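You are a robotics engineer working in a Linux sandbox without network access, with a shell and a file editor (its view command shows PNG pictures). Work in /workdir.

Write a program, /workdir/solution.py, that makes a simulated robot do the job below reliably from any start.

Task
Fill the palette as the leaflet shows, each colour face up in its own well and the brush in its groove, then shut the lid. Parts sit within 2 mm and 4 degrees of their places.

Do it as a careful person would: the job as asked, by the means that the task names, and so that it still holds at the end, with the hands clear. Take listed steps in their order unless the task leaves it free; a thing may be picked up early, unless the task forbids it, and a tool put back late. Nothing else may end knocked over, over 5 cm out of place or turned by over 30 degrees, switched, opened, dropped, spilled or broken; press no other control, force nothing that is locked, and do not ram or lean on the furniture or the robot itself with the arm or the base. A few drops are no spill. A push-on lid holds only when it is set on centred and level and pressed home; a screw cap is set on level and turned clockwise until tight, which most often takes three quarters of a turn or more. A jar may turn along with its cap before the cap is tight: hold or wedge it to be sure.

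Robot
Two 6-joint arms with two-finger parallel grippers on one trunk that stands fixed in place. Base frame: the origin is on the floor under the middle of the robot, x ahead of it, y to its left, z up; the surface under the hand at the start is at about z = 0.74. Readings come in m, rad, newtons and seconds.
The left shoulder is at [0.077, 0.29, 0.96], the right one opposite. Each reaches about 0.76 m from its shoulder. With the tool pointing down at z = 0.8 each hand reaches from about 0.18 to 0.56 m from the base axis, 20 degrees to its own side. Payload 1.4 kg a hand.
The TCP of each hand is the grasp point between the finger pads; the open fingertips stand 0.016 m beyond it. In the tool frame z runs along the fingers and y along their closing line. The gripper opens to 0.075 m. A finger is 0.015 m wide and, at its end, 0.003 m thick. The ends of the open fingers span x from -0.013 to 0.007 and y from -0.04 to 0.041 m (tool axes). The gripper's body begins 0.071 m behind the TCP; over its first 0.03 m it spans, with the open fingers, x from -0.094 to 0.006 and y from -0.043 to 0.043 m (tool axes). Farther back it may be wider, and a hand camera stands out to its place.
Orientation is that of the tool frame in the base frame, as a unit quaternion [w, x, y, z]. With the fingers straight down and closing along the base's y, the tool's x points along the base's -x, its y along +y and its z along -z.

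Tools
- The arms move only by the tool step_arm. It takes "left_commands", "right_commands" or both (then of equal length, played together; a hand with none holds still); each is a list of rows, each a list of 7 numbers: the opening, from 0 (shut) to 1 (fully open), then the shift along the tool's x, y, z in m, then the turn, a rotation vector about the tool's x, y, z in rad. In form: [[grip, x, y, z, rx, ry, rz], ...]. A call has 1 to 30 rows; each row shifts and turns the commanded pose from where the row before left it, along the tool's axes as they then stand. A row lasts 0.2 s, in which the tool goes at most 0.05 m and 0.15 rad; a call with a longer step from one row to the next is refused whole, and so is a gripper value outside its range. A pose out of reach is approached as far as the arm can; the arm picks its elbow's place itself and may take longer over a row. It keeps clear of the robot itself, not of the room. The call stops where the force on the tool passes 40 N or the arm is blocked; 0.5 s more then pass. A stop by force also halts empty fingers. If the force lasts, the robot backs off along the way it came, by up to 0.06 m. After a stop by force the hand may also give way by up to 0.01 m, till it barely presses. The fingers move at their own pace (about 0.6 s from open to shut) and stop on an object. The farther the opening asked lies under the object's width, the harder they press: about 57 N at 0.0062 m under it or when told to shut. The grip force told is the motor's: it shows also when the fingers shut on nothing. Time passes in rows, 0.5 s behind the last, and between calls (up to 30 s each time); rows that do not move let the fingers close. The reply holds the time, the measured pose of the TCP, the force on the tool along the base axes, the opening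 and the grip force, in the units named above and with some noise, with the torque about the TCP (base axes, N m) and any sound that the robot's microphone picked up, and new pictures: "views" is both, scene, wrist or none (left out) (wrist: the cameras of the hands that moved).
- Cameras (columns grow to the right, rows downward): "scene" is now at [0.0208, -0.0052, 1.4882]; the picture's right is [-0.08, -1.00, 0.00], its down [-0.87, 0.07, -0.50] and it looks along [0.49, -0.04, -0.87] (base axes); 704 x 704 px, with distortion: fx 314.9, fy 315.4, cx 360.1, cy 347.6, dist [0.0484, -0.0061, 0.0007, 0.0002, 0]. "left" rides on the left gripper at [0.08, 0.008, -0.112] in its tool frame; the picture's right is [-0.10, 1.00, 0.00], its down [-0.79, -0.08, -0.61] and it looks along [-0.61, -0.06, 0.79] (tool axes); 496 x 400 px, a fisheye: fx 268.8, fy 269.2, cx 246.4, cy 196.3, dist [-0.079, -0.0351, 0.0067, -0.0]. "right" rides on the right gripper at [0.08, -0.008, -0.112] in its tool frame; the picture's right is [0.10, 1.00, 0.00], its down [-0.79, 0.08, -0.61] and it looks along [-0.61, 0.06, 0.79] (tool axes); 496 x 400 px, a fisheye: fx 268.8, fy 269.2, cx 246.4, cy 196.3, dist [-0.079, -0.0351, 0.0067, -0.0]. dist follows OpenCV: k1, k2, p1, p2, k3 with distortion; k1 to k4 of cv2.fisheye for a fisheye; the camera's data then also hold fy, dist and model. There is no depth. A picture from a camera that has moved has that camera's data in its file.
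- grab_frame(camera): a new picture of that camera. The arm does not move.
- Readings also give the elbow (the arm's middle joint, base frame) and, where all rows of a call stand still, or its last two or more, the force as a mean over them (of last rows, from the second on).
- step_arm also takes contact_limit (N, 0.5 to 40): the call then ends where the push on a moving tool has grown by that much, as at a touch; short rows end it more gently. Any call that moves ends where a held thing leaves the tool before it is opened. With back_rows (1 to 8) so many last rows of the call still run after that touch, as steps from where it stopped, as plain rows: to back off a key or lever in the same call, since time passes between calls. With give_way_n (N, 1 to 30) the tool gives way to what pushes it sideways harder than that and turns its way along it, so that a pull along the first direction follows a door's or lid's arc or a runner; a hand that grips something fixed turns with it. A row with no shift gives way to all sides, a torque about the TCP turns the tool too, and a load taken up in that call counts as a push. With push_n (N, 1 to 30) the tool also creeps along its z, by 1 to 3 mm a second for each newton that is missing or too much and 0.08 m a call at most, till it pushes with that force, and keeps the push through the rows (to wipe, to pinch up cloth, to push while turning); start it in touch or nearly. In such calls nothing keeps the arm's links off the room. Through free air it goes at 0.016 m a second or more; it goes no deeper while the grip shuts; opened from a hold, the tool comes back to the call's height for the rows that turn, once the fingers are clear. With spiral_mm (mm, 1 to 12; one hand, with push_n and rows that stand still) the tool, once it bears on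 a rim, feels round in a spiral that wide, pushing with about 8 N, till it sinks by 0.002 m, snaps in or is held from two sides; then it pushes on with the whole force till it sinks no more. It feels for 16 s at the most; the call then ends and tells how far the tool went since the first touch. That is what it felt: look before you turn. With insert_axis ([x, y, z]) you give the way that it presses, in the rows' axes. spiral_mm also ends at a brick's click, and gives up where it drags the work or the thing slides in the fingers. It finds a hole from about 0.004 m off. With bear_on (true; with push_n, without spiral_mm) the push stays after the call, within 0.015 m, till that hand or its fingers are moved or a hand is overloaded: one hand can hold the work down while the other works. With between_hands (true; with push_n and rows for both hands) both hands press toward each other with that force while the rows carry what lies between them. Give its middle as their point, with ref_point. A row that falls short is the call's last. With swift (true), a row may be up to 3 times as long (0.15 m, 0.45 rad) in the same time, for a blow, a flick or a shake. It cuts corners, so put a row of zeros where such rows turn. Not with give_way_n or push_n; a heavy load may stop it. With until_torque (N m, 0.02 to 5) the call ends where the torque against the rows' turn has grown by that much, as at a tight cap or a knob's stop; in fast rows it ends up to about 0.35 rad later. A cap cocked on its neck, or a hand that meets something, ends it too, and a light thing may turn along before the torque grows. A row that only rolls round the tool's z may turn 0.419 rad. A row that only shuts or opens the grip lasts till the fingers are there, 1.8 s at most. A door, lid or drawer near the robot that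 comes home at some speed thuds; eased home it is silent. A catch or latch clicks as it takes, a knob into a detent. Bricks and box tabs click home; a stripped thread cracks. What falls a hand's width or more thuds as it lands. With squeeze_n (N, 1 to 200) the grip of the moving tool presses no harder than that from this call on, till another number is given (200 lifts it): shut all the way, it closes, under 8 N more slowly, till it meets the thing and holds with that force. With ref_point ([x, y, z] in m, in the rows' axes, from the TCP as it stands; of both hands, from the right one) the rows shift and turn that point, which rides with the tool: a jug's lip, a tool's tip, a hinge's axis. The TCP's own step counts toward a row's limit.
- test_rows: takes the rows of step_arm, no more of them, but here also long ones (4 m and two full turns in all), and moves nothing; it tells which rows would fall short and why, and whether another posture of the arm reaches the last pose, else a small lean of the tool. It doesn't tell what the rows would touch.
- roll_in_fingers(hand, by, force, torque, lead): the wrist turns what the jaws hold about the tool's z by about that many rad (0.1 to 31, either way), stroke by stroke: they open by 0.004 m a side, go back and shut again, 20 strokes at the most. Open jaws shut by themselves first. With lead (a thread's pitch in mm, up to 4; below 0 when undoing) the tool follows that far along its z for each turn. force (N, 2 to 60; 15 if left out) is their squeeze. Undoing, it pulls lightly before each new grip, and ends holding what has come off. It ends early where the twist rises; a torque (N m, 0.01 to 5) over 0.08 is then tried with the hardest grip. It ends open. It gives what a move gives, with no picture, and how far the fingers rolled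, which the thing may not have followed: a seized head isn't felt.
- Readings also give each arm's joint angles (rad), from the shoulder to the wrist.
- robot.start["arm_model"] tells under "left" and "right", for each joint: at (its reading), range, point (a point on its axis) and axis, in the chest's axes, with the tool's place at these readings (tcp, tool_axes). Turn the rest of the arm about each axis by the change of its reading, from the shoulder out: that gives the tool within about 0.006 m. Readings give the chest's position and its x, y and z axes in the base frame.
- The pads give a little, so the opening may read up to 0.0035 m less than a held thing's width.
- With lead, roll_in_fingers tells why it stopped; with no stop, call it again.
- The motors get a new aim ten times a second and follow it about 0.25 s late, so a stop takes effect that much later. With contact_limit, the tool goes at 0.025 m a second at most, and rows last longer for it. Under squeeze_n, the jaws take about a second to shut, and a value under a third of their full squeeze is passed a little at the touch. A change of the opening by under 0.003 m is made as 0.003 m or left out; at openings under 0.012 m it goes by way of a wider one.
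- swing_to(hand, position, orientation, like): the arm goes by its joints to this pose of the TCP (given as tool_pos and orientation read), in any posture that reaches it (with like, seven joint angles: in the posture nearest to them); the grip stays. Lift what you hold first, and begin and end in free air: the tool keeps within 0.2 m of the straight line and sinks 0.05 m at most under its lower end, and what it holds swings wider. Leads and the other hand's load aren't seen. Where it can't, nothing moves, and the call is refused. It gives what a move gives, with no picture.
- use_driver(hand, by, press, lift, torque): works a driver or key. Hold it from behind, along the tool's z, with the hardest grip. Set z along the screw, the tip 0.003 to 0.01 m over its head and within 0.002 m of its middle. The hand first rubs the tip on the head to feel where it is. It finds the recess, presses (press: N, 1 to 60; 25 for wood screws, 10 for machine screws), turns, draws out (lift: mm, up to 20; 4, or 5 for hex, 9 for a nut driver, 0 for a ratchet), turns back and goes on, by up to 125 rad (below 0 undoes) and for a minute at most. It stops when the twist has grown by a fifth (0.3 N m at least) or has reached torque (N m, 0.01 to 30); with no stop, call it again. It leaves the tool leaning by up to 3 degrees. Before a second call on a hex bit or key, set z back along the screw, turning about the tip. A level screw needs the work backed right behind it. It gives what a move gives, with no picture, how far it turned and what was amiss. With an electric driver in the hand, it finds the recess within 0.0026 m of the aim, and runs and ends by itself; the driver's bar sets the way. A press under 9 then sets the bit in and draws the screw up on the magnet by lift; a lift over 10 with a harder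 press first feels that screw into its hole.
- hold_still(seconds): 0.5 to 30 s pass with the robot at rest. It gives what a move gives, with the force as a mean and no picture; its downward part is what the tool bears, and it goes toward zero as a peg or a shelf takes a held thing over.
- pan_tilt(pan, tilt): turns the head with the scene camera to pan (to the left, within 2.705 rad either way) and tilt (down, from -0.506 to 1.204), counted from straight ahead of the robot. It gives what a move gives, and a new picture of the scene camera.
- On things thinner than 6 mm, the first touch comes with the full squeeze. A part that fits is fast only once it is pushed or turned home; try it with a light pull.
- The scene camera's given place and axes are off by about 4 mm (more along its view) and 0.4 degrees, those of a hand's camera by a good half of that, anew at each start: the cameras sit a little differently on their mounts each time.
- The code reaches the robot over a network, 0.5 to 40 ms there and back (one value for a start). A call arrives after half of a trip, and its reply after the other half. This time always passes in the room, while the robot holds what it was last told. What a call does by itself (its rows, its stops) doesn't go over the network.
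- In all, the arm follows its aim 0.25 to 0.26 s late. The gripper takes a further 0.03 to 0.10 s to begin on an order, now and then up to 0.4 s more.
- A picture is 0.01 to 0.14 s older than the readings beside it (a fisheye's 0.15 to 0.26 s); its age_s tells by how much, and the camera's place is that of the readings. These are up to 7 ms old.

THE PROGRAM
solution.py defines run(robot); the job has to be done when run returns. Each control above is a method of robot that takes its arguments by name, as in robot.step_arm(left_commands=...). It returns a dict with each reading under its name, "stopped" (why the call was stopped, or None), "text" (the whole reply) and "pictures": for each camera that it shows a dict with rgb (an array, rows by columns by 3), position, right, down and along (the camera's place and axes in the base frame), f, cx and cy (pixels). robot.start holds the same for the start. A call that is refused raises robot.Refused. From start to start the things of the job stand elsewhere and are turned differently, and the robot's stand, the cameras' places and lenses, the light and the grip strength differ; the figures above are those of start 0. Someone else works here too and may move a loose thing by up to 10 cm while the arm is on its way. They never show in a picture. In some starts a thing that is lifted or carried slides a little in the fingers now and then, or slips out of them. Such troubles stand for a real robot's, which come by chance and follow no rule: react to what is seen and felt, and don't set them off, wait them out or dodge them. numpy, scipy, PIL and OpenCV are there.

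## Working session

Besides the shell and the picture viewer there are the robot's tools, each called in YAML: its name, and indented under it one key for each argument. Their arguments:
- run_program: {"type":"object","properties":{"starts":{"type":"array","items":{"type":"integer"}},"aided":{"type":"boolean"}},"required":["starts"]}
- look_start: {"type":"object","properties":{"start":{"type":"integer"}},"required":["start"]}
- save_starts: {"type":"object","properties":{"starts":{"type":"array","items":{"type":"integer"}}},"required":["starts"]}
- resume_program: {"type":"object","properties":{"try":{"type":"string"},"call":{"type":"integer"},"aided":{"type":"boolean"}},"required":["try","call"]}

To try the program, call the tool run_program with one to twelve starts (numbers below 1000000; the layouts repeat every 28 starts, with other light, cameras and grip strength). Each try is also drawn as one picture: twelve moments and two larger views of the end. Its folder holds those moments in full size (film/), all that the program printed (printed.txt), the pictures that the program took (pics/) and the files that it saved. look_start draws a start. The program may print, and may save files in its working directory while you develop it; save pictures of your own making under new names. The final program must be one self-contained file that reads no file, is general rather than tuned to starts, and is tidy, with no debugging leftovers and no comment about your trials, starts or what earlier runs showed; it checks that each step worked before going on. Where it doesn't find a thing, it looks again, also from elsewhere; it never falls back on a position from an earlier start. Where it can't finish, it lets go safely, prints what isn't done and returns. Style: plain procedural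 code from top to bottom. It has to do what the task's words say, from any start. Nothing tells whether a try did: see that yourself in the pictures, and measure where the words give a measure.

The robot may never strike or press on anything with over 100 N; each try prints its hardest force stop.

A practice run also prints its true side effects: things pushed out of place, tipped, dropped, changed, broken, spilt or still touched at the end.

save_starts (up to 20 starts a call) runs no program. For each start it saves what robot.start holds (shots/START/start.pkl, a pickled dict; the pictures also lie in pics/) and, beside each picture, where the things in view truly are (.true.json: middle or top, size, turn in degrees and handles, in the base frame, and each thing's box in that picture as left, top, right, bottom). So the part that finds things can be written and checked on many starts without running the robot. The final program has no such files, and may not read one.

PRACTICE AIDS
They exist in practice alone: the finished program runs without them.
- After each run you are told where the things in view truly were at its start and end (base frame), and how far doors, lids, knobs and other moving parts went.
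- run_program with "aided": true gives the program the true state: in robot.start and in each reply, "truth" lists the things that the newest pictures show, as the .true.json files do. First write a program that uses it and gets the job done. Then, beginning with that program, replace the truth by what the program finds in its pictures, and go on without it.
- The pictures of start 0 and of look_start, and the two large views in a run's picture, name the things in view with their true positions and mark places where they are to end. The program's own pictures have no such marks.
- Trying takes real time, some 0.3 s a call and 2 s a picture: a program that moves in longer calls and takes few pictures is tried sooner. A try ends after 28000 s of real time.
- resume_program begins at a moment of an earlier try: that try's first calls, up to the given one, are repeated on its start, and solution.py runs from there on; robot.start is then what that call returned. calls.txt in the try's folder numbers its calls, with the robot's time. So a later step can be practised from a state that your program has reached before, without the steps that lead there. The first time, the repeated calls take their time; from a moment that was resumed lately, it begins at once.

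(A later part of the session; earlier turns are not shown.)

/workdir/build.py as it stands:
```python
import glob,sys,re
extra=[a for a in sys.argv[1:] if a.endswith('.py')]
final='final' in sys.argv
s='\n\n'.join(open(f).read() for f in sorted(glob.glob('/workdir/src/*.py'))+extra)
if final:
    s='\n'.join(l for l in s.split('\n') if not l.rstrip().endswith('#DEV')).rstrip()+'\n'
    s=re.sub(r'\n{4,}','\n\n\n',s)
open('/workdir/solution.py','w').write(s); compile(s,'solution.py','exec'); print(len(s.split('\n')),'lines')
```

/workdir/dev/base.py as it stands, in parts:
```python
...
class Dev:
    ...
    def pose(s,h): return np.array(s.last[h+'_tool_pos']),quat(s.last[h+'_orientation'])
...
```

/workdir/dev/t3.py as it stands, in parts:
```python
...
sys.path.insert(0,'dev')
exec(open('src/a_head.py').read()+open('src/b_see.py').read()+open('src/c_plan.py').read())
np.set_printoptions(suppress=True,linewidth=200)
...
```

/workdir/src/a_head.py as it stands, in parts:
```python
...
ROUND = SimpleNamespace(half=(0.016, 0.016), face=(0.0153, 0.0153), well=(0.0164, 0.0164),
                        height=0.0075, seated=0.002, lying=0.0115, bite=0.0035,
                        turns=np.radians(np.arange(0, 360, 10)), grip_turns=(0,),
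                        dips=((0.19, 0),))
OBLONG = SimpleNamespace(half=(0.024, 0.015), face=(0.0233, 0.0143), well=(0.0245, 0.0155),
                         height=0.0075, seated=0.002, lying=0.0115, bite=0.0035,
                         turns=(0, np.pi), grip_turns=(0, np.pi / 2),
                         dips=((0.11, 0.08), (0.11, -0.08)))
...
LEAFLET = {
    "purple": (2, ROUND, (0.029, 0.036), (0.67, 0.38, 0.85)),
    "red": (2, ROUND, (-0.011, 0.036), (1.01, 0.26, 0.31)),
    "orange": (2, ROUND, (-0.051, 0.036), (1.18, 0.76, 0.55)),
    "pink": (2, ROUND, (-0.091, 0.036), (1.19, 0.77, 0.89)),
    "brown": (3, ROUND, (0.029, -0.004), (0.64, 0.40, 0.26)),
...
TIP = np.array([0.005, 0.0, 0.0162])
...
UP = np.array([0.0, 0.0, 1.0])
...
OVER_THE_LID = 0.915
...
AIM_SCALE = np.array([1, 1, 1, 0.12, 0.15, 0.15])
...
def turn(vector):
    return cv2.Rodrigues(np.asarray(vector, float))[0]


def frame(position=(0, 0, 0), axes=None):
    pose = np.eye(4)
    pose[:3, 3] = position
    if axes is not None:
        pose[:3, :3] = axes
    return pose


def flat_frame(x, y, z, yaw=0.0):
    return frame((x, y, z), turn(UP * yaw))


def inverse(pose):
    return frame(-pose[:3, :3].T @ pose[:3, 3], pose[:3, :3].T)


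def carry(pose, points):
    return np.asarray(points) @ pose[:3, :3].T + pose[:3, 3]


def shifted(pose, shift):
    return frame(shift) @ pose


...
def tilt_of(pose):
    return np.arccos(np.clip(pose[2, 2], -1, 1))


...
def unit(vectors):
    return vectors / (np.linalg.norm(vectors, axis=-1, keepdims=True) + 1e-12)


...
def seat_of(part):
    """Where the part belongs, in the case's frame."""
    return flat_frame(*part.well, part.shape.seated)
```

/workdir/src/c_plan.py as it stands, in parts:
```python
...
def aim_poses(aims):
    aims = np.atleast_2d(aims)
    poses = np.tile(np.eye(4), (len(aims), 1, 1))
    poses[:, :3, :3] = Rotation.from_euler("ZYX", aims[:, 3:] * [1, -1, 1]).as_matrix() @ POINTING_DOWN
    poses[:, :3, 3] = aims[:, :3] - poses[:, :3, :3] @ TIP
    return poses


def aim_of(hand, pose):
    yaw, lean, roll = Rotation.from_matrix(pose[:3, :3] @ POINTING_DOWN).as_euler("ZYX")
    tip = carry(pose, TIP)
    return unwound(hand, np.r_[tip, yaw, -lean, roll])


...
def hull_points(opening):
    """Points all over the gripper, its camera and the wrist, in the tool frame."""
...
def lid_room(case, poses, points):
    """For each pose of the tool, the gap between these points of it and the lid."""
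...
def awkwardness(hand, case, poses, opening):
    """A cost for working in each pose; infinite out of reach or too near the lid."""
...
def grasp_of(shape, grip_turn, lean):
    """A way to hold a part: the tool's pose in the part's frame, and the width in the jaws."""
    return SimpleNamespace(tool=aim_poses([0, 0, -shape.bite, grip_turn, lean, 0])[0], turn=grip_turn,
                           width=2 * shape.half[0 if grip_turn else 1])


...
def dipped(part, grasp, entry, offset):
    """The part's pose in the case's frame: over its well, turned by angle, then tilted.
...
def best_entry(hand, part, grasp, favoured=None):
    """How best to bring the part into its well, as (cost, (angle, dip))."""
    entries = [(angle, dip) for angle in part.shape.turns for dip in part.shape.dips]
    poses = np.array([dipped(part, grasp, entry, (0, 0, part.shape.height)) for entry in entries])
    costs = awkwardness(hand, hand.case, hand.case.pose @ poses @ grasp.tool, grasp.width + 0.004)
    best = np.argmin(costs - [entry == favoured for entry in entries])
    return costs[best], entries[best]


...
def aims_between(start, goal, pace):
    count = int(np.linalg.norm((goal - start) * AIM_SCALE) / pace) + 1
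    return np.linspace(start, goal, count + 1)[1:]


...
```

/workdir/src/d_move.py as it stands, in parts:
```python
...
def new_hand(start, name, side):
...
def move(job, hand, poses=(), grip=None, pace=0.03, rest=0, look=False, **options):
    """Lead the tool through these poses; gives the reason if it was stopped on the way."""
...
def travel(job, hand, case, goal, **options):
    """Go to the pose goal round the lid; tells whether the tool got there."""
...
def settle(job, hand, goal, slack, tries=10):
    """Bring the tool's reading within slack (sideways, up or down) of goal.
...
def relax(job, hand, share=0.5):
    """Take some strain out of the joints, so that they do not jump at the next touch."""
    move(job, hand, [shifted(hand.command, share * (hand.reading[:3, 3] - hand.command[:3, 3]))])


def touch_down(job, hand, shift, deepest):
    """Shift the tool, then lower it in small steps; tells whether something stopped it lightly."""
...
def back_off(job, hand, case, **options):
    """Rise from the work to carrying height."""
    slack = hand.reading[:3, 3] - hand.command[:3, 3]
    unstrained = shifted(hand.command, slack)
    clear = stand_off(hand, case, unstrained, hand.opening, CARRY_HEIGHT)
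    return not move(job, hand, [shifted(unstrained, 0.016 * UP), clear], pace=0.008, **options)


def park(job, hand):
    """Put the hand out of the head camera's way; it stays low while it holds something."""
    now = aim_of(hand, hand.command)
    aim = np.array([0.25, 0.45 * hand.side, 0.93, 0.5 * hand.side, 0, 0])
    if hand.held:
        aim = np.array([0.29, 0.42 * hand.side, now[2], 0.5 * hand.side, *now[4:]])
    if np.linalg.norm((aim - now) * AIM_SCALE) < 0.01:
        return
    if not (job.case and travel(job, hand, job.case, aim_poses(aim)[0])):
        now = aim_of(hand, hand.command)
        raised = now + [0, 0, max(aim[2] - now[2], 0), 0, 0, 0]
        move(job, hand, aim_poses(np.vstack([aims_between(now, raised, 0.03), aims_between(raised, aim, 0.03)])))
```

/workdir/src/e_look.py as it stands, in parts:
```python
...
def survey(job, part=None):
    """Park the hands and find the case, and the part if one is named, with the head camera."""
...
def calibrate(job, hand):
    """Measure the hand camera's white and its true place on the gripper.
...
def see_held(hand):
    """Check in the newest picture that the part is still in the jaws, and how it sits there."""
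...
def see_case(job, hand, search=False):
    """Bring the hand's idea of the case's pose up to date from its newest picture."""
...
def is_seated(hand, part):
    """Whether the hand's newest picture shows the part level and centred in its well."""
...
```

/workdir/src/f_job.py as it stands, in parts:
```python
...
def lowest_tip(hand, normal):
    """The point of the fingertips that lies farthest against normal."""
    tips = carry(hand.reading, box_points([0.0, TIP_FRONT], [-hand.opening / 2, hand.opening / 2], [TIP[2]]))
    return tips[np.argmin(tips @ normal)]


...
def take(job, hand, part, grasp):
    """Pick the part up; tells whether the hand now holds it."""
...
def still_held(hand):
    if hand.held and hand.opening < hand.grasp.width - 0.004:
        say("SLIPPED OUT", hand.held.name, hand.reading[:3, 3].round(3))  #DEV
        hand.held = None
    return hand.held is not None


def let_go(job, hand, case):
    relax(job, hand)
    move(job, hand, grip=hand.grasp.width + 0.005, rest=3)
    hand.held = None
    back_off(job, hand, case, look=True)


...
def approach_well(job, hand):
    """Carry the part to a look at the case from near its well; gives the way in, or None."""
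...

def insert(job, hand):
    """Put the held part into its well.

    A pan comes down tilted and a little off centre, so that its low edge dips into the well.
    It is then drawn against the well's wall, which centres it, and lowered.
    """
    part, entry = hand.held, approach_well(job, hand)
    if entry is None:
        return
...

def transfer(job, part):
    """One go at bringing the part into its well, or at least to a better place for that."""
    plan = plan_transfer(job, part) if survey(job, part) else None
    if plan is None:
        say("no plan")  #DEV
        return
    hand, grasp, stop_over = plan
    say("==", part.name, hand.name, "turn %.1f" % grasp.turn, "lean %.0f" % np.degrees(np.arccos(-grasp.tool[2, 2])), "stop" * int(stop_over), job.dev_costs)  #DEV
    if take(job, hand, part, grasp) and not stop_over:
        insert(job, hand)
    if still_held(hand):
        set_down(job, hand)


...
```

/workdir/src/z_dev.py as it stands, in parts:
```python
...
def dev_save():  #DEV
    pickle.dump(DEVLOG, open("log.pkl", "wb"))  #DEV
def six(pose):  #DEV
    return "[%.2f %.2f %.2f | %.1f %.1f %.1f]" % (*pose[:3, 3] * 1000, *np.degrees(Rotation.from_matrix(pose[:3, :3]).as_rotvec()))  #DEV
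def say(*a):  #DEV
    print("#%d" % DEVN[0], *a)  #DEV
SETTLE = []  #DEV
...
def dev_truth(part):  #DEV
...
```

```bash
cd /workdir && python - <<'E'
s=open('src/d_move.py').read()
old=s[s.index("def park(job, hand):"):]
new='''def park(job, hand):
    """Put the hand high and aside, out of the head camera's way."""
    now = aim_of(hand, hand.command)
    aim = np.array([0.25, 0.45 * hand.side, 0.93, 0.5 * hand.side, 0, 0])
    if np.linalg.norm((aim - now) * AIM_SCALE) < 0.01:
        return
    if now[2] > OVER_THE_LID and not job.case:
        move(job, hand, aim_poses(aims_between(now, aim, 0.03)))
    elif job.case:
        travel(job, hand, job.case, aim_poses(aim)[0])
'''
s=s.replace(old,new)
open('src/d_move.py','w').write(s)
E
cat > dev/x_ins.py <<'E'
def x_trial(job, hand, well, tilt, mode, e0=0.003, zig=0.002, draw=6):
    part = hand.held
    part.well = well
    ROUND.dips = ((tilt, 0),)
    hand.case = job.case if hand.case is None else hand.case
    entry = approach_well(job, hand)
    if entry is None:
        print("no entry"); return
    shape = part.shape
    aside = np.array([e0, 0])
    def goal(offset, gap, dip=None):
        return hand.case.pose @ dipped(part, hand.grasp, (entry[0], entry[1] if dip is None else dip), (*offset, shape.height + gap)) @ hand.grasp.tool
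    def look():
        move(job, hand, look=True)
        return see_held(hand) and see_case(job, hand)
    def facing():
        return hand.case.pose @ flat_frame(*part.well, shape.height, entry[0] + hand.grasp.turn)
    def off(pose=None):
        return inverse(facing()) @ (hand.reading if pose is None else pose) @ inverse(hand.grasp.tool) @ flat_frame(0, 0, 0, hand.grasp.turn)
    def line():
        return "%s|%s F%.0f" % ((off()[:3, 3] * 1000).round(1), ((off(hand.command)[:3, 3] - off()[:3, 3]) * 1000).round(0), hand.force[2])
    def dev_off():
        tip = carry(inverse(hand.case.pose), lowest_tip(hand, hand.case.pose[:3, 2]))[2]
        return six(off()) + " tip %.1f range %.1f" % (tip * 1000, hand.dev_range)
    for gap, slack in [(0.012, (0.002, 0.002))] + [(0.005, (0.001, 0.0015))] * 3:
        if settle(job, hand, goal(aside, gap), slack) or not look():
            print("failed"); back_off(job, hand, hand.case); return
        miss = carry(goal(aside, gap), TIP) - carry(hand.reading, TIP)
        if gap < 0.01 and np.hypot(*miss[:2]) < 0.0013:
            break
    print("TRIAL", mode, "tilt", tilt, "well", well, "e0", e0, "zig", zig)
    say("hover", dev_off())
    F = facing()[:3, :3]
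    if mode in "AB":
        touch_down(job, hand, -0.003 * UP, 0.018)
        seq = [line()]
        for k in range(draw):
            side = zig * (1 if k % 2 else -1)
            move(job, hand, [shifted(hand.command, F @ [-0.00125, side, 0]), shifted(hand.command, F @ [-0.0025, 0, 0])], pace=0.01)
            seq.append(line())
        print("   ", "  ".join(seq))
    else:
        settle(job, hand, goal(aside, 0.0008), (0.0009, 0.0007), tries=7)
        seq = [line()]
        for k in range(5):
            side = zig * (1 if k % 2 else -1)
            move(job, hand, [shifted(hand.command, F @ [-0.00125, side, -0.001]), shifted(hand.command, F @ [-0.0025, 0, -0.002])], pace=0.01)
            seq.append(line())
        print("   ", "  ".join(seq))
    if mode in "BD":
        look(); say("drawn", dev_off(), dev_truth(part))
        centre = frame((hand.command @ inverse(hand.grasp.tool))[:3, 3], F)
        level = centre @ frame((0, 0, 0), turn([0, tilt, 0])) @ inverse(centre) @ hand.command
        move(job, hand, [level], pace=0.003)
        print("    level", line())
    touch_down(job, hand, -0.001 * UP, 0.009)
    look(); say("end", dev_off(), line(), dev_truth(part))
    relax(job, hand)
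    back_off(job, hand, hand.case)

def run(robot):
    parts = [SimpleNamespace(name=name, step=step, shape=shape, well=well, colour=colour, pose=None, placed=False, failed=[])
             for name, (step, shape, well, colour) in LEAFLET.items()]
    hands = [new_hand(robot.start, "left", 1), new_hand(robot.start, "right", -1)]
    job = SimpleNamespace(robot=robot, hands=hands, parts=parts, case=None, case_score=0, scene=None)
    try:
        survey(job)
        hand = hands[0]
        calibrate(job, hand)
        part = SimpleNamespace(**vars(parts[6]))
        survey(job, part)
        if not take(job, hand, part, grasp_of(ROUND, 0, np.radians(15))): return
        wells = [p.well for p in parts[4:8]]
        for k in range(4):
            for mode, tilt in (("A", 0.09), ("B", 0.19), ("C", 0.09), ("D", 0.19)):
                if still_held(hand): x_trial(job, hand, wells[k], tilt, mode)
    finally:
        dev_save()
E
python build.py dev/x_ins.py
```

```text
1450 lines
```

run_program:
  starts: [20,27]
  aided: true

```text
start 20: the program ran to its end; ended at 443 s after 458 calls; force stops 0; side effects: pan teal is still touched; picture: runs/016_start20/film.png
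truly, at the start (base frame, m): palette case middle [0.418, -0.029, 0.745], turned -99.0 degrees; round colour pan middle [0.415, 0.298, 0.748], turned -85.0 degrees; round colour pan middle [0.491, -0.299, 0.748], turned -92.0 degrees; round colour pan middle [0.488, 0.236, 0.748], turned -85.0 degrees; round colour pan middle [0.426, 0.163, 0.748], turned -85.0 degrees; round colour pan middle [0.42, 0.23, 0.748], turned -85.0 degrees; round colour pan middle [0.483, 0.304, 0.748], turned -85.0 degrees; round colour pan middle [0.493, -0.232, 0.748], turned -92.0 degrees; round colour pan middle [0.494, 0.168, 0.748], turned -85.0 degrees; oblong powder pan middle [0.418, -0.399, 0.748], turned -92.0 degrees; oblong powder pan middle [0.487, -0.387, 0.748], turned -92.0 degrees; double-ended brush middle [0.422, -0.271, 0.756], turned -92.0 degrees; pressed pan tray middle [0.454, 0.233, 0.745], turned -85.0 degrees; palette lid middle [0.508, -0.043, 0.81], turned to 108.7 degrees (shut 0.0, open 108.0); pan and brush tray middle [0.456, -0.315, 0.748], turned -92.0 degrees; face cloth middle [0.496, 0.466, 0.758], its own corners [[0.594, 0.554, 0.756], [0.405, 0.555, 0.747], [0.396, 0.403, 0.747], [0.594, 0.376, 0.751]], 39% lying open
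truly, at the end (base frame, m): palette case middle [0.412, -0.029, 0.745], turned -96.0 degrees; round colour pan middle [0.415, 0.298, 0.748], turned -85.0 degrees; round colour pan middle [0.491, -0.299, 0.748], turned -92.0 degrees; round colour pan middle [0.488, 0.236, 0.748], turned -85.0 degrees; round colour pan middle [0.426, 0.163, 0.748], turned -85.0 degrees; round colour pan middle [0.42, 0.23, 0.748], turned -85.0 degrees; round colour pan middle [0.414, 0.063, 0.784], turned -86.0 degrees; round colour pan middle [0.493, -0.232, 0.748], turned -92.0 degrees; round colour pan middle [0.494, 0.168, 0.748], turned -85.0 degrees; oblong powder pan middle [0.418, -0.399, 0.748], turned -92.0 degrees; oblong powder pan middle [0.487, -0.387, 0.748], turned -92.0 degrees; double-ended brush middle [0.422, -0.271, 0.756], turned -92.0 degrees; palette lid middle [0.504, -0.039, 0.81], turned to 110.0 degrees (shut 0.0, open 108.0); pressed pan tray middle [0.454, 0.233, 0.745], turned -85.0 degrees; pan and brush tray middle [0.456, -0.315, 0.748], turned -92.0 degrees; palette leaflet middle [0.756, 0.259, 0.873], turned -94.0 degrees
truly, parts that move: palette lid turns from 0 (shut) to 108 (open) degrees: 108.7 at the start, 108.7 to 110 on the way, 110 at the end
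02] cost 2.0
TRIAL A tilt 0.09 well (-0.091, -0.004) e0 0.003 zig 0.002
#69 hover [3.33 0.73 5.78 | -0.1 -5.9 0.1] tip 9.3 range 5.3
    [ 3.5  0.7 -2.3]|[ 2.  1. -8.] F5  [ 3.9  0.7 -2.3]|[-1.  1. -8.] F6  [ 3.1 -0.2 -2.2]|[-3.  2. -8.] F4  [ 3.2 -0.1 -2.4]|[-6.  2. -8.] F4  [ 2.4 -1.1 -2.4]|[-7.  3. -8.] F2  [ 2.  -1.1 -2.7]|[-10.   3.  -7.] F2  [ 1.7 -1.8 -2.9]|[-12.   3.  -7.] F2
#70 end [2.82 0.26 -2.08 | 0.2 -8.6 0.6] tip 1.1 range -0.7 [ 2.8  0.3 -2.1]|[-12.   3. -11.] F5 TRUTH [-0.  0.  2.] tilt 9
#71 case skew [3.13 2.53 -1.99 | -0.8 0.7 1.6] 0.91 aim [ 0.42  0.06  0.79 -0.13  0.65  0.01] cost 3.1
TRIAL B tilt 0.19 well (-0.091, -0.004) e0 0.003 zig 0.002
#73 hover [2.90 -0.73 6.06 | -0.9 -11.8 -0.4] tip 9.3 range 2.4
    [ 3.9 -0.8 -2.5]|[ 1.  1. -7.] F5  [ 3.4 -1.2 -2.2]|[-1.  2. -7.] F6  [ 3.3 -1.3 -2.3]|[-3.  2. -7.] F4  [ 3.  -1.9 -2.7]|[-5.  2. -7.] F3  [ 2.3 -2.6 -2.7]|[-7.  3. -7.] F1  [ 1.3 -3.  -2.8]|[-8.  3. -7.] F1  [ 1.1 -3.  -3. ]|[-11.   3.  -6.] F1
#74 drawn [2.23 -0.47 -2.49 | -0.3 -13.7 0.7] tip 0.7 range 0.1 TRUTH [0. 1. 2.] tilt 14
    level [-1.4  0.8 -3.3]|[-7.  2. -6.] F1
#75 end [-0.19 -0.72 -4.06 | 0.0 -3.6 -0.1] tip -0.8 range 2.8 [-0.2 -0.7 -4.1]|[-7.  2. -9.] F4 TRUTH [-0. -1.  1.] tilt 3
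#76 case skew [3.66 0.91 -2.03 | -0.8 0.8 2.1] 0.91 aim [ 0.42  0.06  0.79 -0.12  0.54  0.01] cost 1.7
TRIAL C tilt 0.09 well (-0.091, -0.004) e0 0.003 zig 0.002
#78 hover [2.71 0.20 5.75 | 1.3 -5.6 0.2] tip 8.8 range 4.0
    [3.3 0.5 1.1]|[ 0.  2. -2.] F1  [ 1.   1.8 -1.3]|[ 0.  0. -1.] F-1  [-0.2  1.3 -3.3]|[-1.  1. -1.] F0  [-0.7  0.6 -3.8]|[-3.  2. -3.] F1  [-0.9 -0.4 -4.7]|[-6.  3. -4.] F2  [-1.2 -0.3 -4.7]|[-8.  2. -6.] F0
#79 end [-0.61 0.60 -3.92 | 0.7 -7.2 0.3] tip -0.7 range 0.8 [-0.6  0.6 -3.9]|[-8.  2. -9.] F4 TRUTH [-0. -1.  1.] tilt 7
#80 case skew [3.37 0.83 -1.99 | -0.8 0.7 2.4] 0.90 aim [ 0.42  0.06  0.79 -0.11  0.65  0.  ] cost 3.0
TRIAL D tilt 0.19 well (-0.091, -0.004) e0 0.003 zig 0.002
#82 hover [3.02 -0.30 6.44 | -1.2 -11.0 -0.0] tip 9.8 range 1.2
    [2.2 0.2 1. ]|[ 1. -1. -1.] F1  [ 2.4 -1.3  1.1]|[-2.  0. -3.] F1  [-0.4 -0.8 -2.1]|[-1. -0. -2.] F2  [-0.5 -1.4 -2.4]|[-4.  1. -4.] F0  [-0.8 -1.3 -2.9]|[-6.  1. -5.] F1  [-0.8 -1.4 -3.4]|[-9.  1. -7.] F3
#83 drawn [-0.77 -0.79 -3.04 | 0.8 -13.0 0.5] tip -0.2 range 0.9 TRUTH [ 1. -2.  2.] tilt 13
    level [-1.8  0.2 -3.2]|[-7. -0. -6.] F0
#84 end [-0.19 -0.31 -3.38 | 0.6 -4.5 -0.3] tip -0.4 range 7.7 [-0.2 -0.3 -3.4]|[ -8.   0. -10.] F4 TRUTH [ 0. -3.  1.] tilt 3

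start 27: the program ran to its end; ended at 472 s after 456 calls; force stops 0; side effects: pan teal is still touched; picture: runs/016_start27/film.png
truly, at the start (base frame, m): palette case middle [0.412, 0.043, 0.745], turned -15.0 degrees; round colour pan middle [0.421, 0.408, 0.748], turned -87.0 degrees; round colour pan middle [0.48, -0.184, 0.748], turned -84.0 degrees; round colour pan middle [0.492, 0.343, 0.748], turned -87.0 degrees; round colour pan middle [0.427, 0.272, 0.748], turned -87.0 degrees; round colour pan middle [0.424, 0.34, 0.748], turned -87.0 degrees; round colour pan middle [0.489, 0.411, 0.748], turned -87.0 degrees; round colour pan middle [0.446, -0.119, 0.748], turned -67.0 degrees; round colour pan middle [0.495, 0.275, 0.748], turned -87.0 degrees; oblong powder pan middle [0.423, -0.294, 0.748], turned -84.0 degrees; oblong powder pan middle [0.49, -0.271, 0.748], turned -84.0 degrees; double-ended brush middle [0.408, -0.167, 0.756], turned -84.0 degrees; palette lid middle [0.436, 0.131, 0.81], turned to 108.7 degrees (shut 0.0, open 108.0); pressed pan tray middle [0.458, 0.342, 0.745], turned -87.0 degrees; pan and brush tray middle [0.448, -0.205, 0.748], turned -84.0 degrees; face cloth middle [0.496, 0.566, 0.758], its own corners [[0.594, 0.654, 0.756], [0.405, 0.655, 0.747], [0.396, 0.503, 0.747], [0.594, 0.476, 0.751]], 39% lying open
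truly, at the end (base frame, m): palette case middle [0.411, 0.042, 0.745], turned -15.0 degrees; round colour pan middle [0.421, 0.408, 0.748], turned -87.0 degrees; round colour pan middle [0.48, -0.184, 0.748], turned -84.0 degrees; round colour pan middle [0.492, 0.343, 0.748], turned -87.0 degrees; round colour pan middle [0.428, 0.272, 0.748], turned -87.0 degrees; round colour pan middle [0.424, 0.34, 0.748], turned -87.0 degrees; round colour pan middle [0.321, 0.061, 0.785], turned -75.0 degrees; round colour pan middle [0.446, -0.119, 0.748], turned -67.0 degrees; round colour pan middle [0.495, 0.275, 0.748], turned -87.0 degrees; oblong powder pan middle [0.423, -0.294, 0.748], turned -84.0 degrees; oblong powder pan middle [0.49, -0.271, 0.748], turned -84.0 degrees; double-ended brush middle [0.408, -0.167, 0.756], turned -84.0 degrees; palette lid middle [0.435, 0.132, 0.81], turned to 110.0 degrees (shut 0.0, open 108.0); pan and brush tray middle [0.448, -0.205, 0.748], turned -84.0 degrees; pressed pan tray middle [0.458, 0.342, 0.745], turned -87.0 degrees
truly, parts that move: palette lid turns from 0 (shut) to 108 (open) degrees: 108.7 at the start, 108.7 to 110 on the way, 110 at the end
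ell (-0.091, -0.004) e0 0.003 zig 0.002
#72 hover [2.38 -0.13 5.26 | -0.4 -4.2 -0.2] tip 7.4 range 0.2
    [ 3.3 -0.1 -1.7]|[ 0.  1. -8.] F5  [ 2.2 -1.  -1.8]|[-1.  2. -8.] F5  [ 1.3 -1.  -2.4]|[-3.  2. -8.] F3  [ 1.  -1.4 -2.2]|[-5.  2. -8.] F4  [ 0.6 -1.5 -2.2]|[-7.  3. -8.] F5  [-0.  -1.7 -2.6]|[-9.  3. -7.] F6  [-0.8 -2.3 -2.2]|[-11.   3.  -8.] F4
#73 end [1.95 -0.64 -2.14 | -0.4 -8.9 0.6] tip -0.2 range -1.7 [ 1.9 -0.6 -2.1]|[-11.   4. -11.] F7 TRUTH [ 1. -0.  2.] tilt 10
#74 case skew [-7.35 -9.10 4.26 | -3.0 -1.5 2.3] 0.73 aim [ 0.32  0.05  0.79  0.31  0.33 -0.03] cost 0.6
TRIAL B tilt 0.19 well (-0.091, -0.004) e0 0.003 zig 0.002
#76 hover [3.91 -0.52 4.32 | -1.8 -10.4 -0.2] tip 6.6 range -1.4
    [ 4.6  0.  -1.8]|[-1. -0. -9.] F7  [ 3.4 -1.  -1.6]|[-2.  1. -9.] F7  [ 2.6 -1.2 -1.5]|[-4.  1. -9.] F6  [ 2.2 -1.3 -1.7]|[-6.  1. -9.] F6  [ 1.9 -1.4 -1.9]|[-8.  1. -9.] F6  [-0.2 -1.4 -2.1]|[-9.  1. -9.] F5  [-0.5 -1.4 -2.2]|[-11.   1.  -9.] F5
#77 drawn [2.35 -0.54 -1.84 | -1.4 -13.2 0.2] tip 0.3 range -1.5 TRUTH [ 2. -0.  2.] tilt 15
    level [ 1.6  0.2 -2.5]|[-10.   1.  -8.] F6
#78 end [0.33 -0.39 -2.06 | -1.1 -3.1 0.2] tip 0.6 range -0.1 [ 0.3 -0.4 -2.1]|[-10.   1. -12.] F7 TRUTH [-1. -2.  2.] tilt 4
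#79 case skew [-7.56 -8.44 4.31 | -2.7 -1.2 2.5] 0.82 aim [ 0.32  0.05  0.79  0.14  0.24 -0.04] cost 0.3
TRIAL C tilt 0.09 well (-0.091, -0.004) e0 0.003 zig 0.002
#81 hover [3.08 -0.72 6.78 | 0.1 -5.5 -0.4] tip 9.0 range 0.1
    [3.1 0.1 0.6]|[-0.  2. -2.] F0  [ 1.1  0.1 -1.6]|[-1.  2. -2.] F0  [ 0.8 -0.8 -2. ]|[-3.  3. -3.] F0  [ 0.5 -1.2 -2.2]|[-5.  4. -5.] F3  [ 0.1 -1.5 -2.2]|[-7.  4. -7.] F6  [-0.2 -1.8 -2.3]|[-10.   4.  -9.] F7
#82 end [2.32 -0.73 -2.63 | 0.2 -6.8 0.0] tip -0.5 range -0.2 [ 2.3 -0.7 -2.6]|[-10.   4. -13.] F9 TRUTH [ 0. -2.  2.] tilt 7
#83 case skew [-7.93 -9.24 4.56 | -3.1 -1.2 2.4] 0.79 aim [ 0.32  0.05  0.79  0.14  0.32 -0.03] cost 0.5
TRIAL D tilt 0.19 well (-0.091, -0.004) e0 0.003 zig 0.002
#85 hover [3.00 0.08 5.84 | -1.2 -11.5 -0.1] tip 7.9 range -1.4
    [ 3.2 -0.7  1. ]|[-1.  2. -2.] F2  [ 1.3 -0.6 -1.5]|[-1.  2. -2.] F-1  [ 0.4 -1.  -2. ]|[-3.  2. -3.] F3  [ 0.1 -1.4 -2. ]|[-5.  2. -5.] F3  [ 0.2 -1.8 -2.1]|[-8.  3. -7.] F6  [-0.2 -1.9 -2.4]|[-10.   3.  -9.] F8
#86 drawn [1.07 -0.77 -1.22 | 0.5 -13.1 0.4] tip 0.4 range -0.8 TRUTH [ 2. -1.  3.] tilt 14
    level [ 0.3 -0.1 -2.5]|[-9.  2. -8.] F2
#87 end [0.85 -0.67 -2.93 | 0.9 -2.6 0.4] tip -0.4 range -0.3 [ 0.9 -0.7 -2.9]|[ -9.   2. -12.] F7 TRUTH [ 0. -2.  2.] tilt 4
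```

```bash
cd /workdir && for s in 20 27; do grep -E "TRIAL| end |shut|touch|drawn" runs/016_start$s/printed.txt | sed -e 's/ e0.*//' -e 's/ \[ *[-0-9. ]*\]|\[.*\] F/ F/' | awk '/TRIAL/{printf "\n%s %s %s: ", $2,$4,$6; next} {printf "%s ; ", $0}' | cut -c1-220; done
```

```text
#8 touch [-0.79 -0.13 1.17 | 0.2 0.4 -0.0] F 3.9 cmd [-0.7 -0.1 -8. ] ; #10 shut 0.0305 [-0.77 -0.09 -1.06 | -0.1 0.2 -0.1] range -0.0 ; 
A 0.09 (0.029,: #15 end [-0.63 1.17 -3.67 | 1.6 -10.3 -0.2] tip 0.9 range 2.2 F2 TRUTH [ 1. -0.  2.] tilt 11 ; 
B 0.19 (0.029,: #19 drawn [0.78 0.63 -2.60 | 0.2 -12.7 -0.7] tip 1.6 range 1.8 TRUTH [ 2. -0.  2.] tilt 13 ; #20 end [-1.58 0.67 -5.00 | 0.1 -1.2 -0.1] tip -0.4 range 2.7 F3 TRUTH [-1. -2.  0.] tilt 2 ; 
C 0.09 (0.029,: #24 end [-0.55 0.34 -4.86 | 0.0 -4.6 -0.3] tip -0.2 range 3.9 F3 TRUTH [ 0. -1.  0.] tilt 4 ; 
D 0.19 (0.029,: #28 drawn [0.35 0.61 -3.29 | 0.7 -9.1 -0.0] tip 1.0 range 1.3 TRUTH [ 1. -0.  1.] tilt 10 ; #29 end [-1.10 0.60 -4.32 | -0.9 -0.1 -0.2] tip 0.1 range 5.4 F4 TRUTH [-1. -1.  0.] tilt 1 ; 
A 0.09 (-0.011,: #33 end [-0.94 0.43 -3.40 | -1.1 -8.9 -0.8] tip 0.6 range 2.5 F2 TRUTH [ 1. -1.  1.] tilt 8 ; 
B 0.19 (-0.011,: #37 drawn [2.03 -0.76 -2.33 | -1.2 -15.8 0.5] tip 1.6 range 0.5 TRUTH [1. 1. 2.] tilt 15 ; #38 end [0.07 -0.78 -4.38 | -0.4 -3.0 0.6] tip -0.3 range 3.1 F4 TRUTH [ 2. -1.  0.] tilt 3 ; 
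C 0.09 (-0.011,: #42 end [-1.21 -0.35 -4.38 | -0.5 -5.5 -0.1] tip -0.4 range 5.1 F5 TRUTH [ 1. -2.  0.] tilt 6 ; 
D 0.19 (-0.011,: #46 drawn [-0.78 -0.62 -3.57 | -0.1 -10.8 0.5] tip 0.1 range 1.9 TRUTH [ 2. -2.  1.] tilt 11 ; #47 end [-0.56 -0.04 -4.20 | 0.5 -1.4 0.4] tip -0.4 range 4.6 F2 TRUTH [ 1. -2.  0.] tilt 1 ; 
A 0.09 (-0.051,: #51 end [0.11 0.30 -3.88 | -2.4 -8.4 0.5] tip -0.3 range 3.4 F1 TRUTH [ 0. -2.  1.] tilt 8 ; 
B 0.19 (-0.051,: #55 drawn [1.41 -0.14 -2.75 | -1.4 -13.9 -0.0] tip 0.7 range 0.6 TRUTH [1. 0. 2.] tilt 14 ; #56 end [-0.45 -0.05 -4.16 | -0.5 -3.2 -0.0] tip -0.5 range 5.4 F2 TRUTH [ 1. -2.  1.] tilt 3 ; 
C 0.09 (-0.051,: #60 end [-0.38 -0.64 -4.25 | -1.5 -9.6 0.1] tip -0.7 range 7.2 F4 TRUTH [ 1. -1.  1.] tilt 8 ; 
D 0.19 (-0.051,: #65 drawn [-0.85 -0.16 -3.05 | -1.2 -11.2 0.1] tip 0.1 range -0.5 TRUTH [ 1. -2.  2.] tilt 11 ; #66 end [-0.45 0.08 -4.20 | -0.5 0.1 -0.0] tip -0.6 range 1.8 F3 TRUTH [ 0. -2.  1.] tilt 2 ; 
A 0.09 (-0.091,: #70 end [2.82 0.26 -2.08 | 0.2 -8.6 0.6] tip 1.1 range -0.7 F5 TRUTH [-0.  0.  2.] tilt 9 ; 
B 0.19 (-0.091,: #74 drawn [2.23 -0.47 -2.49 | -0.3 -13.7 0.7] tip 0.7 range 0.1 TRUTH [0. 1. 2.] tilt 14 ; #75 end [-0.19 -0.72 -4.06 | 0.0 -3.6 -0.1] tip -0.8 range 2.8 F4 TRUTH [-0. -1.  1.] tilt 3 ; 
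C 0.09 (-0.091,: #79 end [-0.61 0.60 -3.92 | 0.7 -7.2 0.3] tip -0.7 range 0.8 F4 TRUTH [-0. -1.  1.] tilt 7 ; 
D 0.19 (-0.091,: #83 drawn [-0.77 -0.79 -3.04 | 0.8 -13.0 0.5] tip -0.2 range 0.9 TRUTH [ 1. -2.  2.] tilt 13 ; #84 end [-0.19 -0.31 -3.38 | 0.6 -4.5 -0.3] tip -0.4 range 7.7 F4 TRUTH [ 0. -3.  1.] tilt 3 ; 
#8 touch [-2.27 1.15 1.44 | -0.1 -0.4 0.0] F 4.6 cmd [-1.7 -1.1 -9.4] ; #10 shut 0.0306 [0.89 -0.13 0.22 | -0.5 -0.5 0.3] range 4.8 ; 
A 0.09 (0.029,: #14 end [-1.45 -0.24 -2.47 | 0.6 -9.0 0.8] tip 0.3 range 1.9 F3 TRUTH [-1. -1.  1.] tilt 9 ; 
B 0.19 (0.029,: #18 drawn [-0.59 -0.47 -1.77 | 1.4 -11.1 0.6] tip 0.4 range 1.8 TRUTH [ 1. -3.  2.] tilt 11 ; #19 end [0.24 -0.55 -2.70 | -0.2 -0.6 0.3] tip 0.1 range 0.7 F6 TRUTH [ 0. -2.  1.] tilt 2 ; 
C 0.09 (0.029,: #23 end [-0.04 -0.29 -2.26 | -0.8 -6.1 0.4] tip 0.5 range 1.7 F3 TRUTH [ 1. -3.  1.] tilt 7 ; 
D 0.19 (0.029,: #28 drawn [-0.52 -0.09 -2.04 | -0.0 -11.6 0.3] tip 0.3 range 0.6 TRUTH [ 1. -3.  2.] tilt 12 ; #29 end [0.49 -0.32 -2.42 | -1.1 -2.2 0.3] tip 0.2 range 1.0 F4 TRUTH [ 0. -2.  1.] tilt 3 ; 
A 0.09 (-0.011,: #33 end [2.47 -1.86 -0.05 | -2.3 -7.5 0.6] tip 2.4 range 0.4 F4 TRUTH [ 3. -2.  3.] tilt 8 ; 
B 0.19 (-0.011,: #38 drawn [-0.47 -0.12 -2.04 | -0.3 -10.8 0.3] tip 0.3 range 2.3 TRUTH [ 0. -2.  2.] tilt 11 ; #39 end [0.02 -0.30 -2.58 | -1.3 -1.6 0.2] tip 0.1 range 2.0 F4 TRUTH [ 0. -2.  1.] tilt 2 ; 
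C 0.09 (-0.011,: #43 end [2.26 -0.34 -1.71 | -0.9 -8.4 0.7] tip 0.1 range -1.2 F8 TRUTH [ 2. -1.  2.] tilt 10 ; 
D 0.19 (-0.011,: #47 drawn [-0.53 0.40 -1.77 | 1.1 -11.7 0.1] tip 0.4 range -0.1 TRUTH [-1. -2.  2.] tilt 12 ; #48 end [0.21 0.44 -2.32 | -0.5 -2.6 -0.1] tip 0.2 range 0.5 F4 TRUTH [-1. -2.  2.] tilt 3 ; 
A 0.09 (-0.051,: #52 end [0.08 -0.83 -2.47 | -0.4 -7.6 0.4] tip -0.1 range 0.9 F4 TRUTH [-0. -2.  2.] tilt 8 ; 
B 0.19 (-0.051,: #59 drawn [0.20 -0.05 -1.87 | 0.7 -10.8 0.6] tip 0.4 range 0.1 TRUTH [-0. -2.  2.] tilt 12 ; #60 end [0.51 -0.24 -2.89 | 0.6 -1.5 0.3] tip -0.1 range 0.2 F7 TRUTH [-0. -2.  1.] tilt 2 ; 
C 0.09 (-0.051,: #64 end [-0.38 -0.36 -1.97 | 1.2 -6.4 0.4] tip 0.1 range 1.2 F7 TRUTH [-1. -3.  2.] tilt 7 ; 
D 0.19 (-0.051,: #68 drawn [-0.25 -0.19 -2.05 | 0.7 -11.9 -0.2] tip 0.2 range 0.9 TRUTH [-0. -1.  2.] tilt 13 ; #69 end [0.31 0.05 -2.39 | -0.1 -1.8 -0.2] tip 0.2 range -0.2 F6 TRUTH [-0. -1.  2.] tilt 3 ; 
A 0.09 (-0.091,: #73 end [1.95 -0.64 -2.14 | -0.4 -8.9 0.6] tip -0.2 range -1.7 F7 TRUTH [ 1. -0.  2.] tilt 10 ; 
B 0.19 (-0.091,: #77 drawn [2.35 -0.54 -1.84 | -1.4 -13.2 0.2] tip 0.3 range -1.5 TRUTH [ 2. -0.  2.] tilt 15 ; #78 end [0.33 -0.39 -2.06 | -1.1 -3.1 0.2] tip 0.6 range -0.1 F7 TRUTH [-1. -2.  2.] tilt 4 ; 
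C 0.09 (-0.091,: #82 end [2.32 -0.73 -2.63 | 0.2 -6.8 0.0] tip -0.5 range -0.2 F9 TRUTH [ 0. -2.  2.] tilt 7 ; 
D 0.19 (-0.091,: #86 drawn [1.07 -0.77 -1.22 | 0.5 -13.1 0.4] tip 0.4 range -0.8 TRUTH [ 2. -1.  3.] tilt 14 ; #87 end [0.85 -0.67 -2.93 | 0.9 -2.6 0.4] tip -0.4 range -0.3 F7 TRUTH [ 0. -2.  2.] tilt 4 ; 
```

```bash
cd /workdir
python - <<'E'
s=open('src/f_job.py').read()
old=s[s.index("def insert(job, hand):"):s.index("def transfer(job, part):")]
new='''def look_at_work(job, hand):
    move(job, hand, look=True)
    return see_held(hand) and see_case(job, hand)


def rock_in(job, hand, entry):
    """Bring the held part into its well; tells whether the camera then shows it in there.

    It comes down tilted and a little off centre, so that its low edge dips into the well.
    It is drawn against the well's wall, which centres it, and there it is levelled.
    """
    part, (angle, dip) = hand.held, entry
    aside = 0.003 * unit(np.sign(dip)) * (1.2 if part.shape is OBLONG else 1)

    def facing():
        return hand.case.pose @ flat_frame(*part.well, part.shape.height, angle + hand.grasp.turn)

    def goal(gap):
        return hand.case.pose @ dipped(part, hand.grasp, entry, (*aside, part.shape.height + gap)) @ hand.grasp.tool

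    def off_seat():
        return inverse(facing()) @ hand.reading @ inverse(hand.grasp.tool) @ flat_frame(0, 0, 0, hand.grasp.turn)

    def dev_off():  #DEV
        tip = carry(inverse(hand.case.pose), lowest_tip(hand, hand.case.pose[:3, 2]))[2]  #DEV
        return six(off_seat()) + " tip %.1f range %.1f share %.2f room %.0f F %.1f" % (tip * 1000, hand.dev_range, hand.dev_share, 1000 * lid_room(hand.case, hand.reading[None], hull_points(hand.opening))[0], hand.force[2])  #DEV

    for gap, slack in [(0.012, (0.002, 0.002))] + [(0.0055, (0.0009, 0.0015))] * 3:
        if settle(job, hand, goal(gap), slack) or not look_at_work(job, hand):
            return False
        miss = carry(goal(gap), TIP) - carry(hand.reading, TIP)
        if gap < 0.01 and np.hypot(*miss[:2]) < 0.0013:
            break
    say("hover", dip, dev_off(), SETTLE[-3:])  #DEV
    if settle(job, hand, goal(0.0008), (0.0011, 0.0009), tries=5):
        return False
    axes = facing()[:3, :3]
    draw = np.r_[-3 * aside, -0.006]
    wiggle = np.cross(UP, np.r_[0.6 * aside, 0])
    pivot = frame((hand.command @ inverse(hand.grasp.tool))[:3, 3], axes)
    levelling = -1.1 * Rotation.from_matrix(off_seat()[:3, :3]).as_rotvec() * [1, 1, 0]
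    poses = []
    for step, side in enumerate((1, -1, 1, -1, 1, -1, 1, -1, 0), 1):
        drawn, levelled = min(step / 5, 1), max(step - 5, 0) / 4
        poses.append(pivot @ frame(drawn * draw + side * wiggle, turn(levelled * levelling))
                     @ inverse(pivot) @ hand.command)
    if move(job, hand, poses):
        return False
    touch_down(job, hand, -0.001 * UP, 0.009)
    if not look_at_work(job, hand):
        return False
    say("down", dev_off(), dev_truth(part))  #DEV
    off = off_seat()
    return tilt_of(off) < 0.09 and np.hypot(*off[:2, 3]) < 0.0018 and off[2, 3] < -0.0012


def insert(job, hand):
    """Put the held part into its well and let go of it."""
    part = hand.held
    for tries_left in (2, 1, 0):
        entry = approach_well(job, hand)
        if entry is None:
            return
        if rock_in(job, hand, entry):
            break
        back_off(job, hand, hand.case)
        if not (tries_left and still_held(hand)):
            return
    let_go(job, hand, hand.case)
    part.pose = job.case.pose @ seat_of(part)
    part.placed = True
    part.placed = see_case(job, hand) and is_seated(hand, part)


'''
s=s.replace(old,new)
open('src/f_job.py','w').write(s)
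s=open('src/c_plan.py').read()
old=s[s.index("    poses = np.array([dipped(part, grasp, entry"):s.index("    best = np.argmin(costs - [entry")]
new='''    costs = 0
    for tilted in (0, 1):
        poses = np.array([dipped(part, grasp, (angle, np.multiply(dip, tilted)), part.shape.height * UP)
                          for angle, dip in entries])
        costs += awkwardness(hand, hand.case, hand.case.pose @ poses @ grasp.tool, grasp.width + 0.004) / 2
'''
s=s.replace(old,new)
open('src/c_plan.py','w').write(s)
E
cat > dev/x_ins.py <<'E'
def x_trial(job, hand, well, dip):
    part = hand.held
    part.well = well
    part.shape.dips = (dip,)
    entry = approach_well(job, hand)
    if entry is None:
        print("no entry"); return
    ok = rock_in(job, hand, entry)
    print("RESULT", part.name, dip, ok)
    relax(job, hand)
    back_off(job, hand, hand.case)

def run(robot):
    parts = [SimpleNamespace(name=name, step=step, shape=shape, well=well, colour=colour, pose=None, placed=False, failed=[])
             for name, (step, shape, well, colour) in LEAFLET.items()]
    hands = [new_hand(robot.start, "left", 1), new_hand(robot.start, "right", -1)]
    job = SimpleNamespace(robot=robot, hands=hands, parts=parts, case=None, case_score=0, scene=None)
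    try:
        survey(job)
        hand = hands[1]
        calibrate(job, hand)
        for index, lean, dips in ((5, 20, [(-0.17, 0), (0, 0.17), (0, -0.17)] * 3),
                                  (8, 15, [(0.11, 0.11), (0.11, -0.11), (-0.11, 0.11), (-0.11, -0.11)] * 2),
                                  (10, 15, [(0.04, 0), (-0.04, 0)] * 2)):
            real = parts[index]
            part = SimpleNamespace(**vars(real))
            survey(job, part)
            if not take(job, hand, part, grasp_of(part.shape, 0, np.radians(lean))): continue
            for k, dip in enumerate(dips):
                if still_held(hand): x_trial(job, hand, parts[4 + k // 3].well if index == 5 else real.well, dip)
            part.well = real.well
            if still_held(hand):
                parts[index] = part
                insert(job, hand)
    finally:
        dev_save()
E
python build.py dev/x_ins.py
```

```text
1439 lines
```

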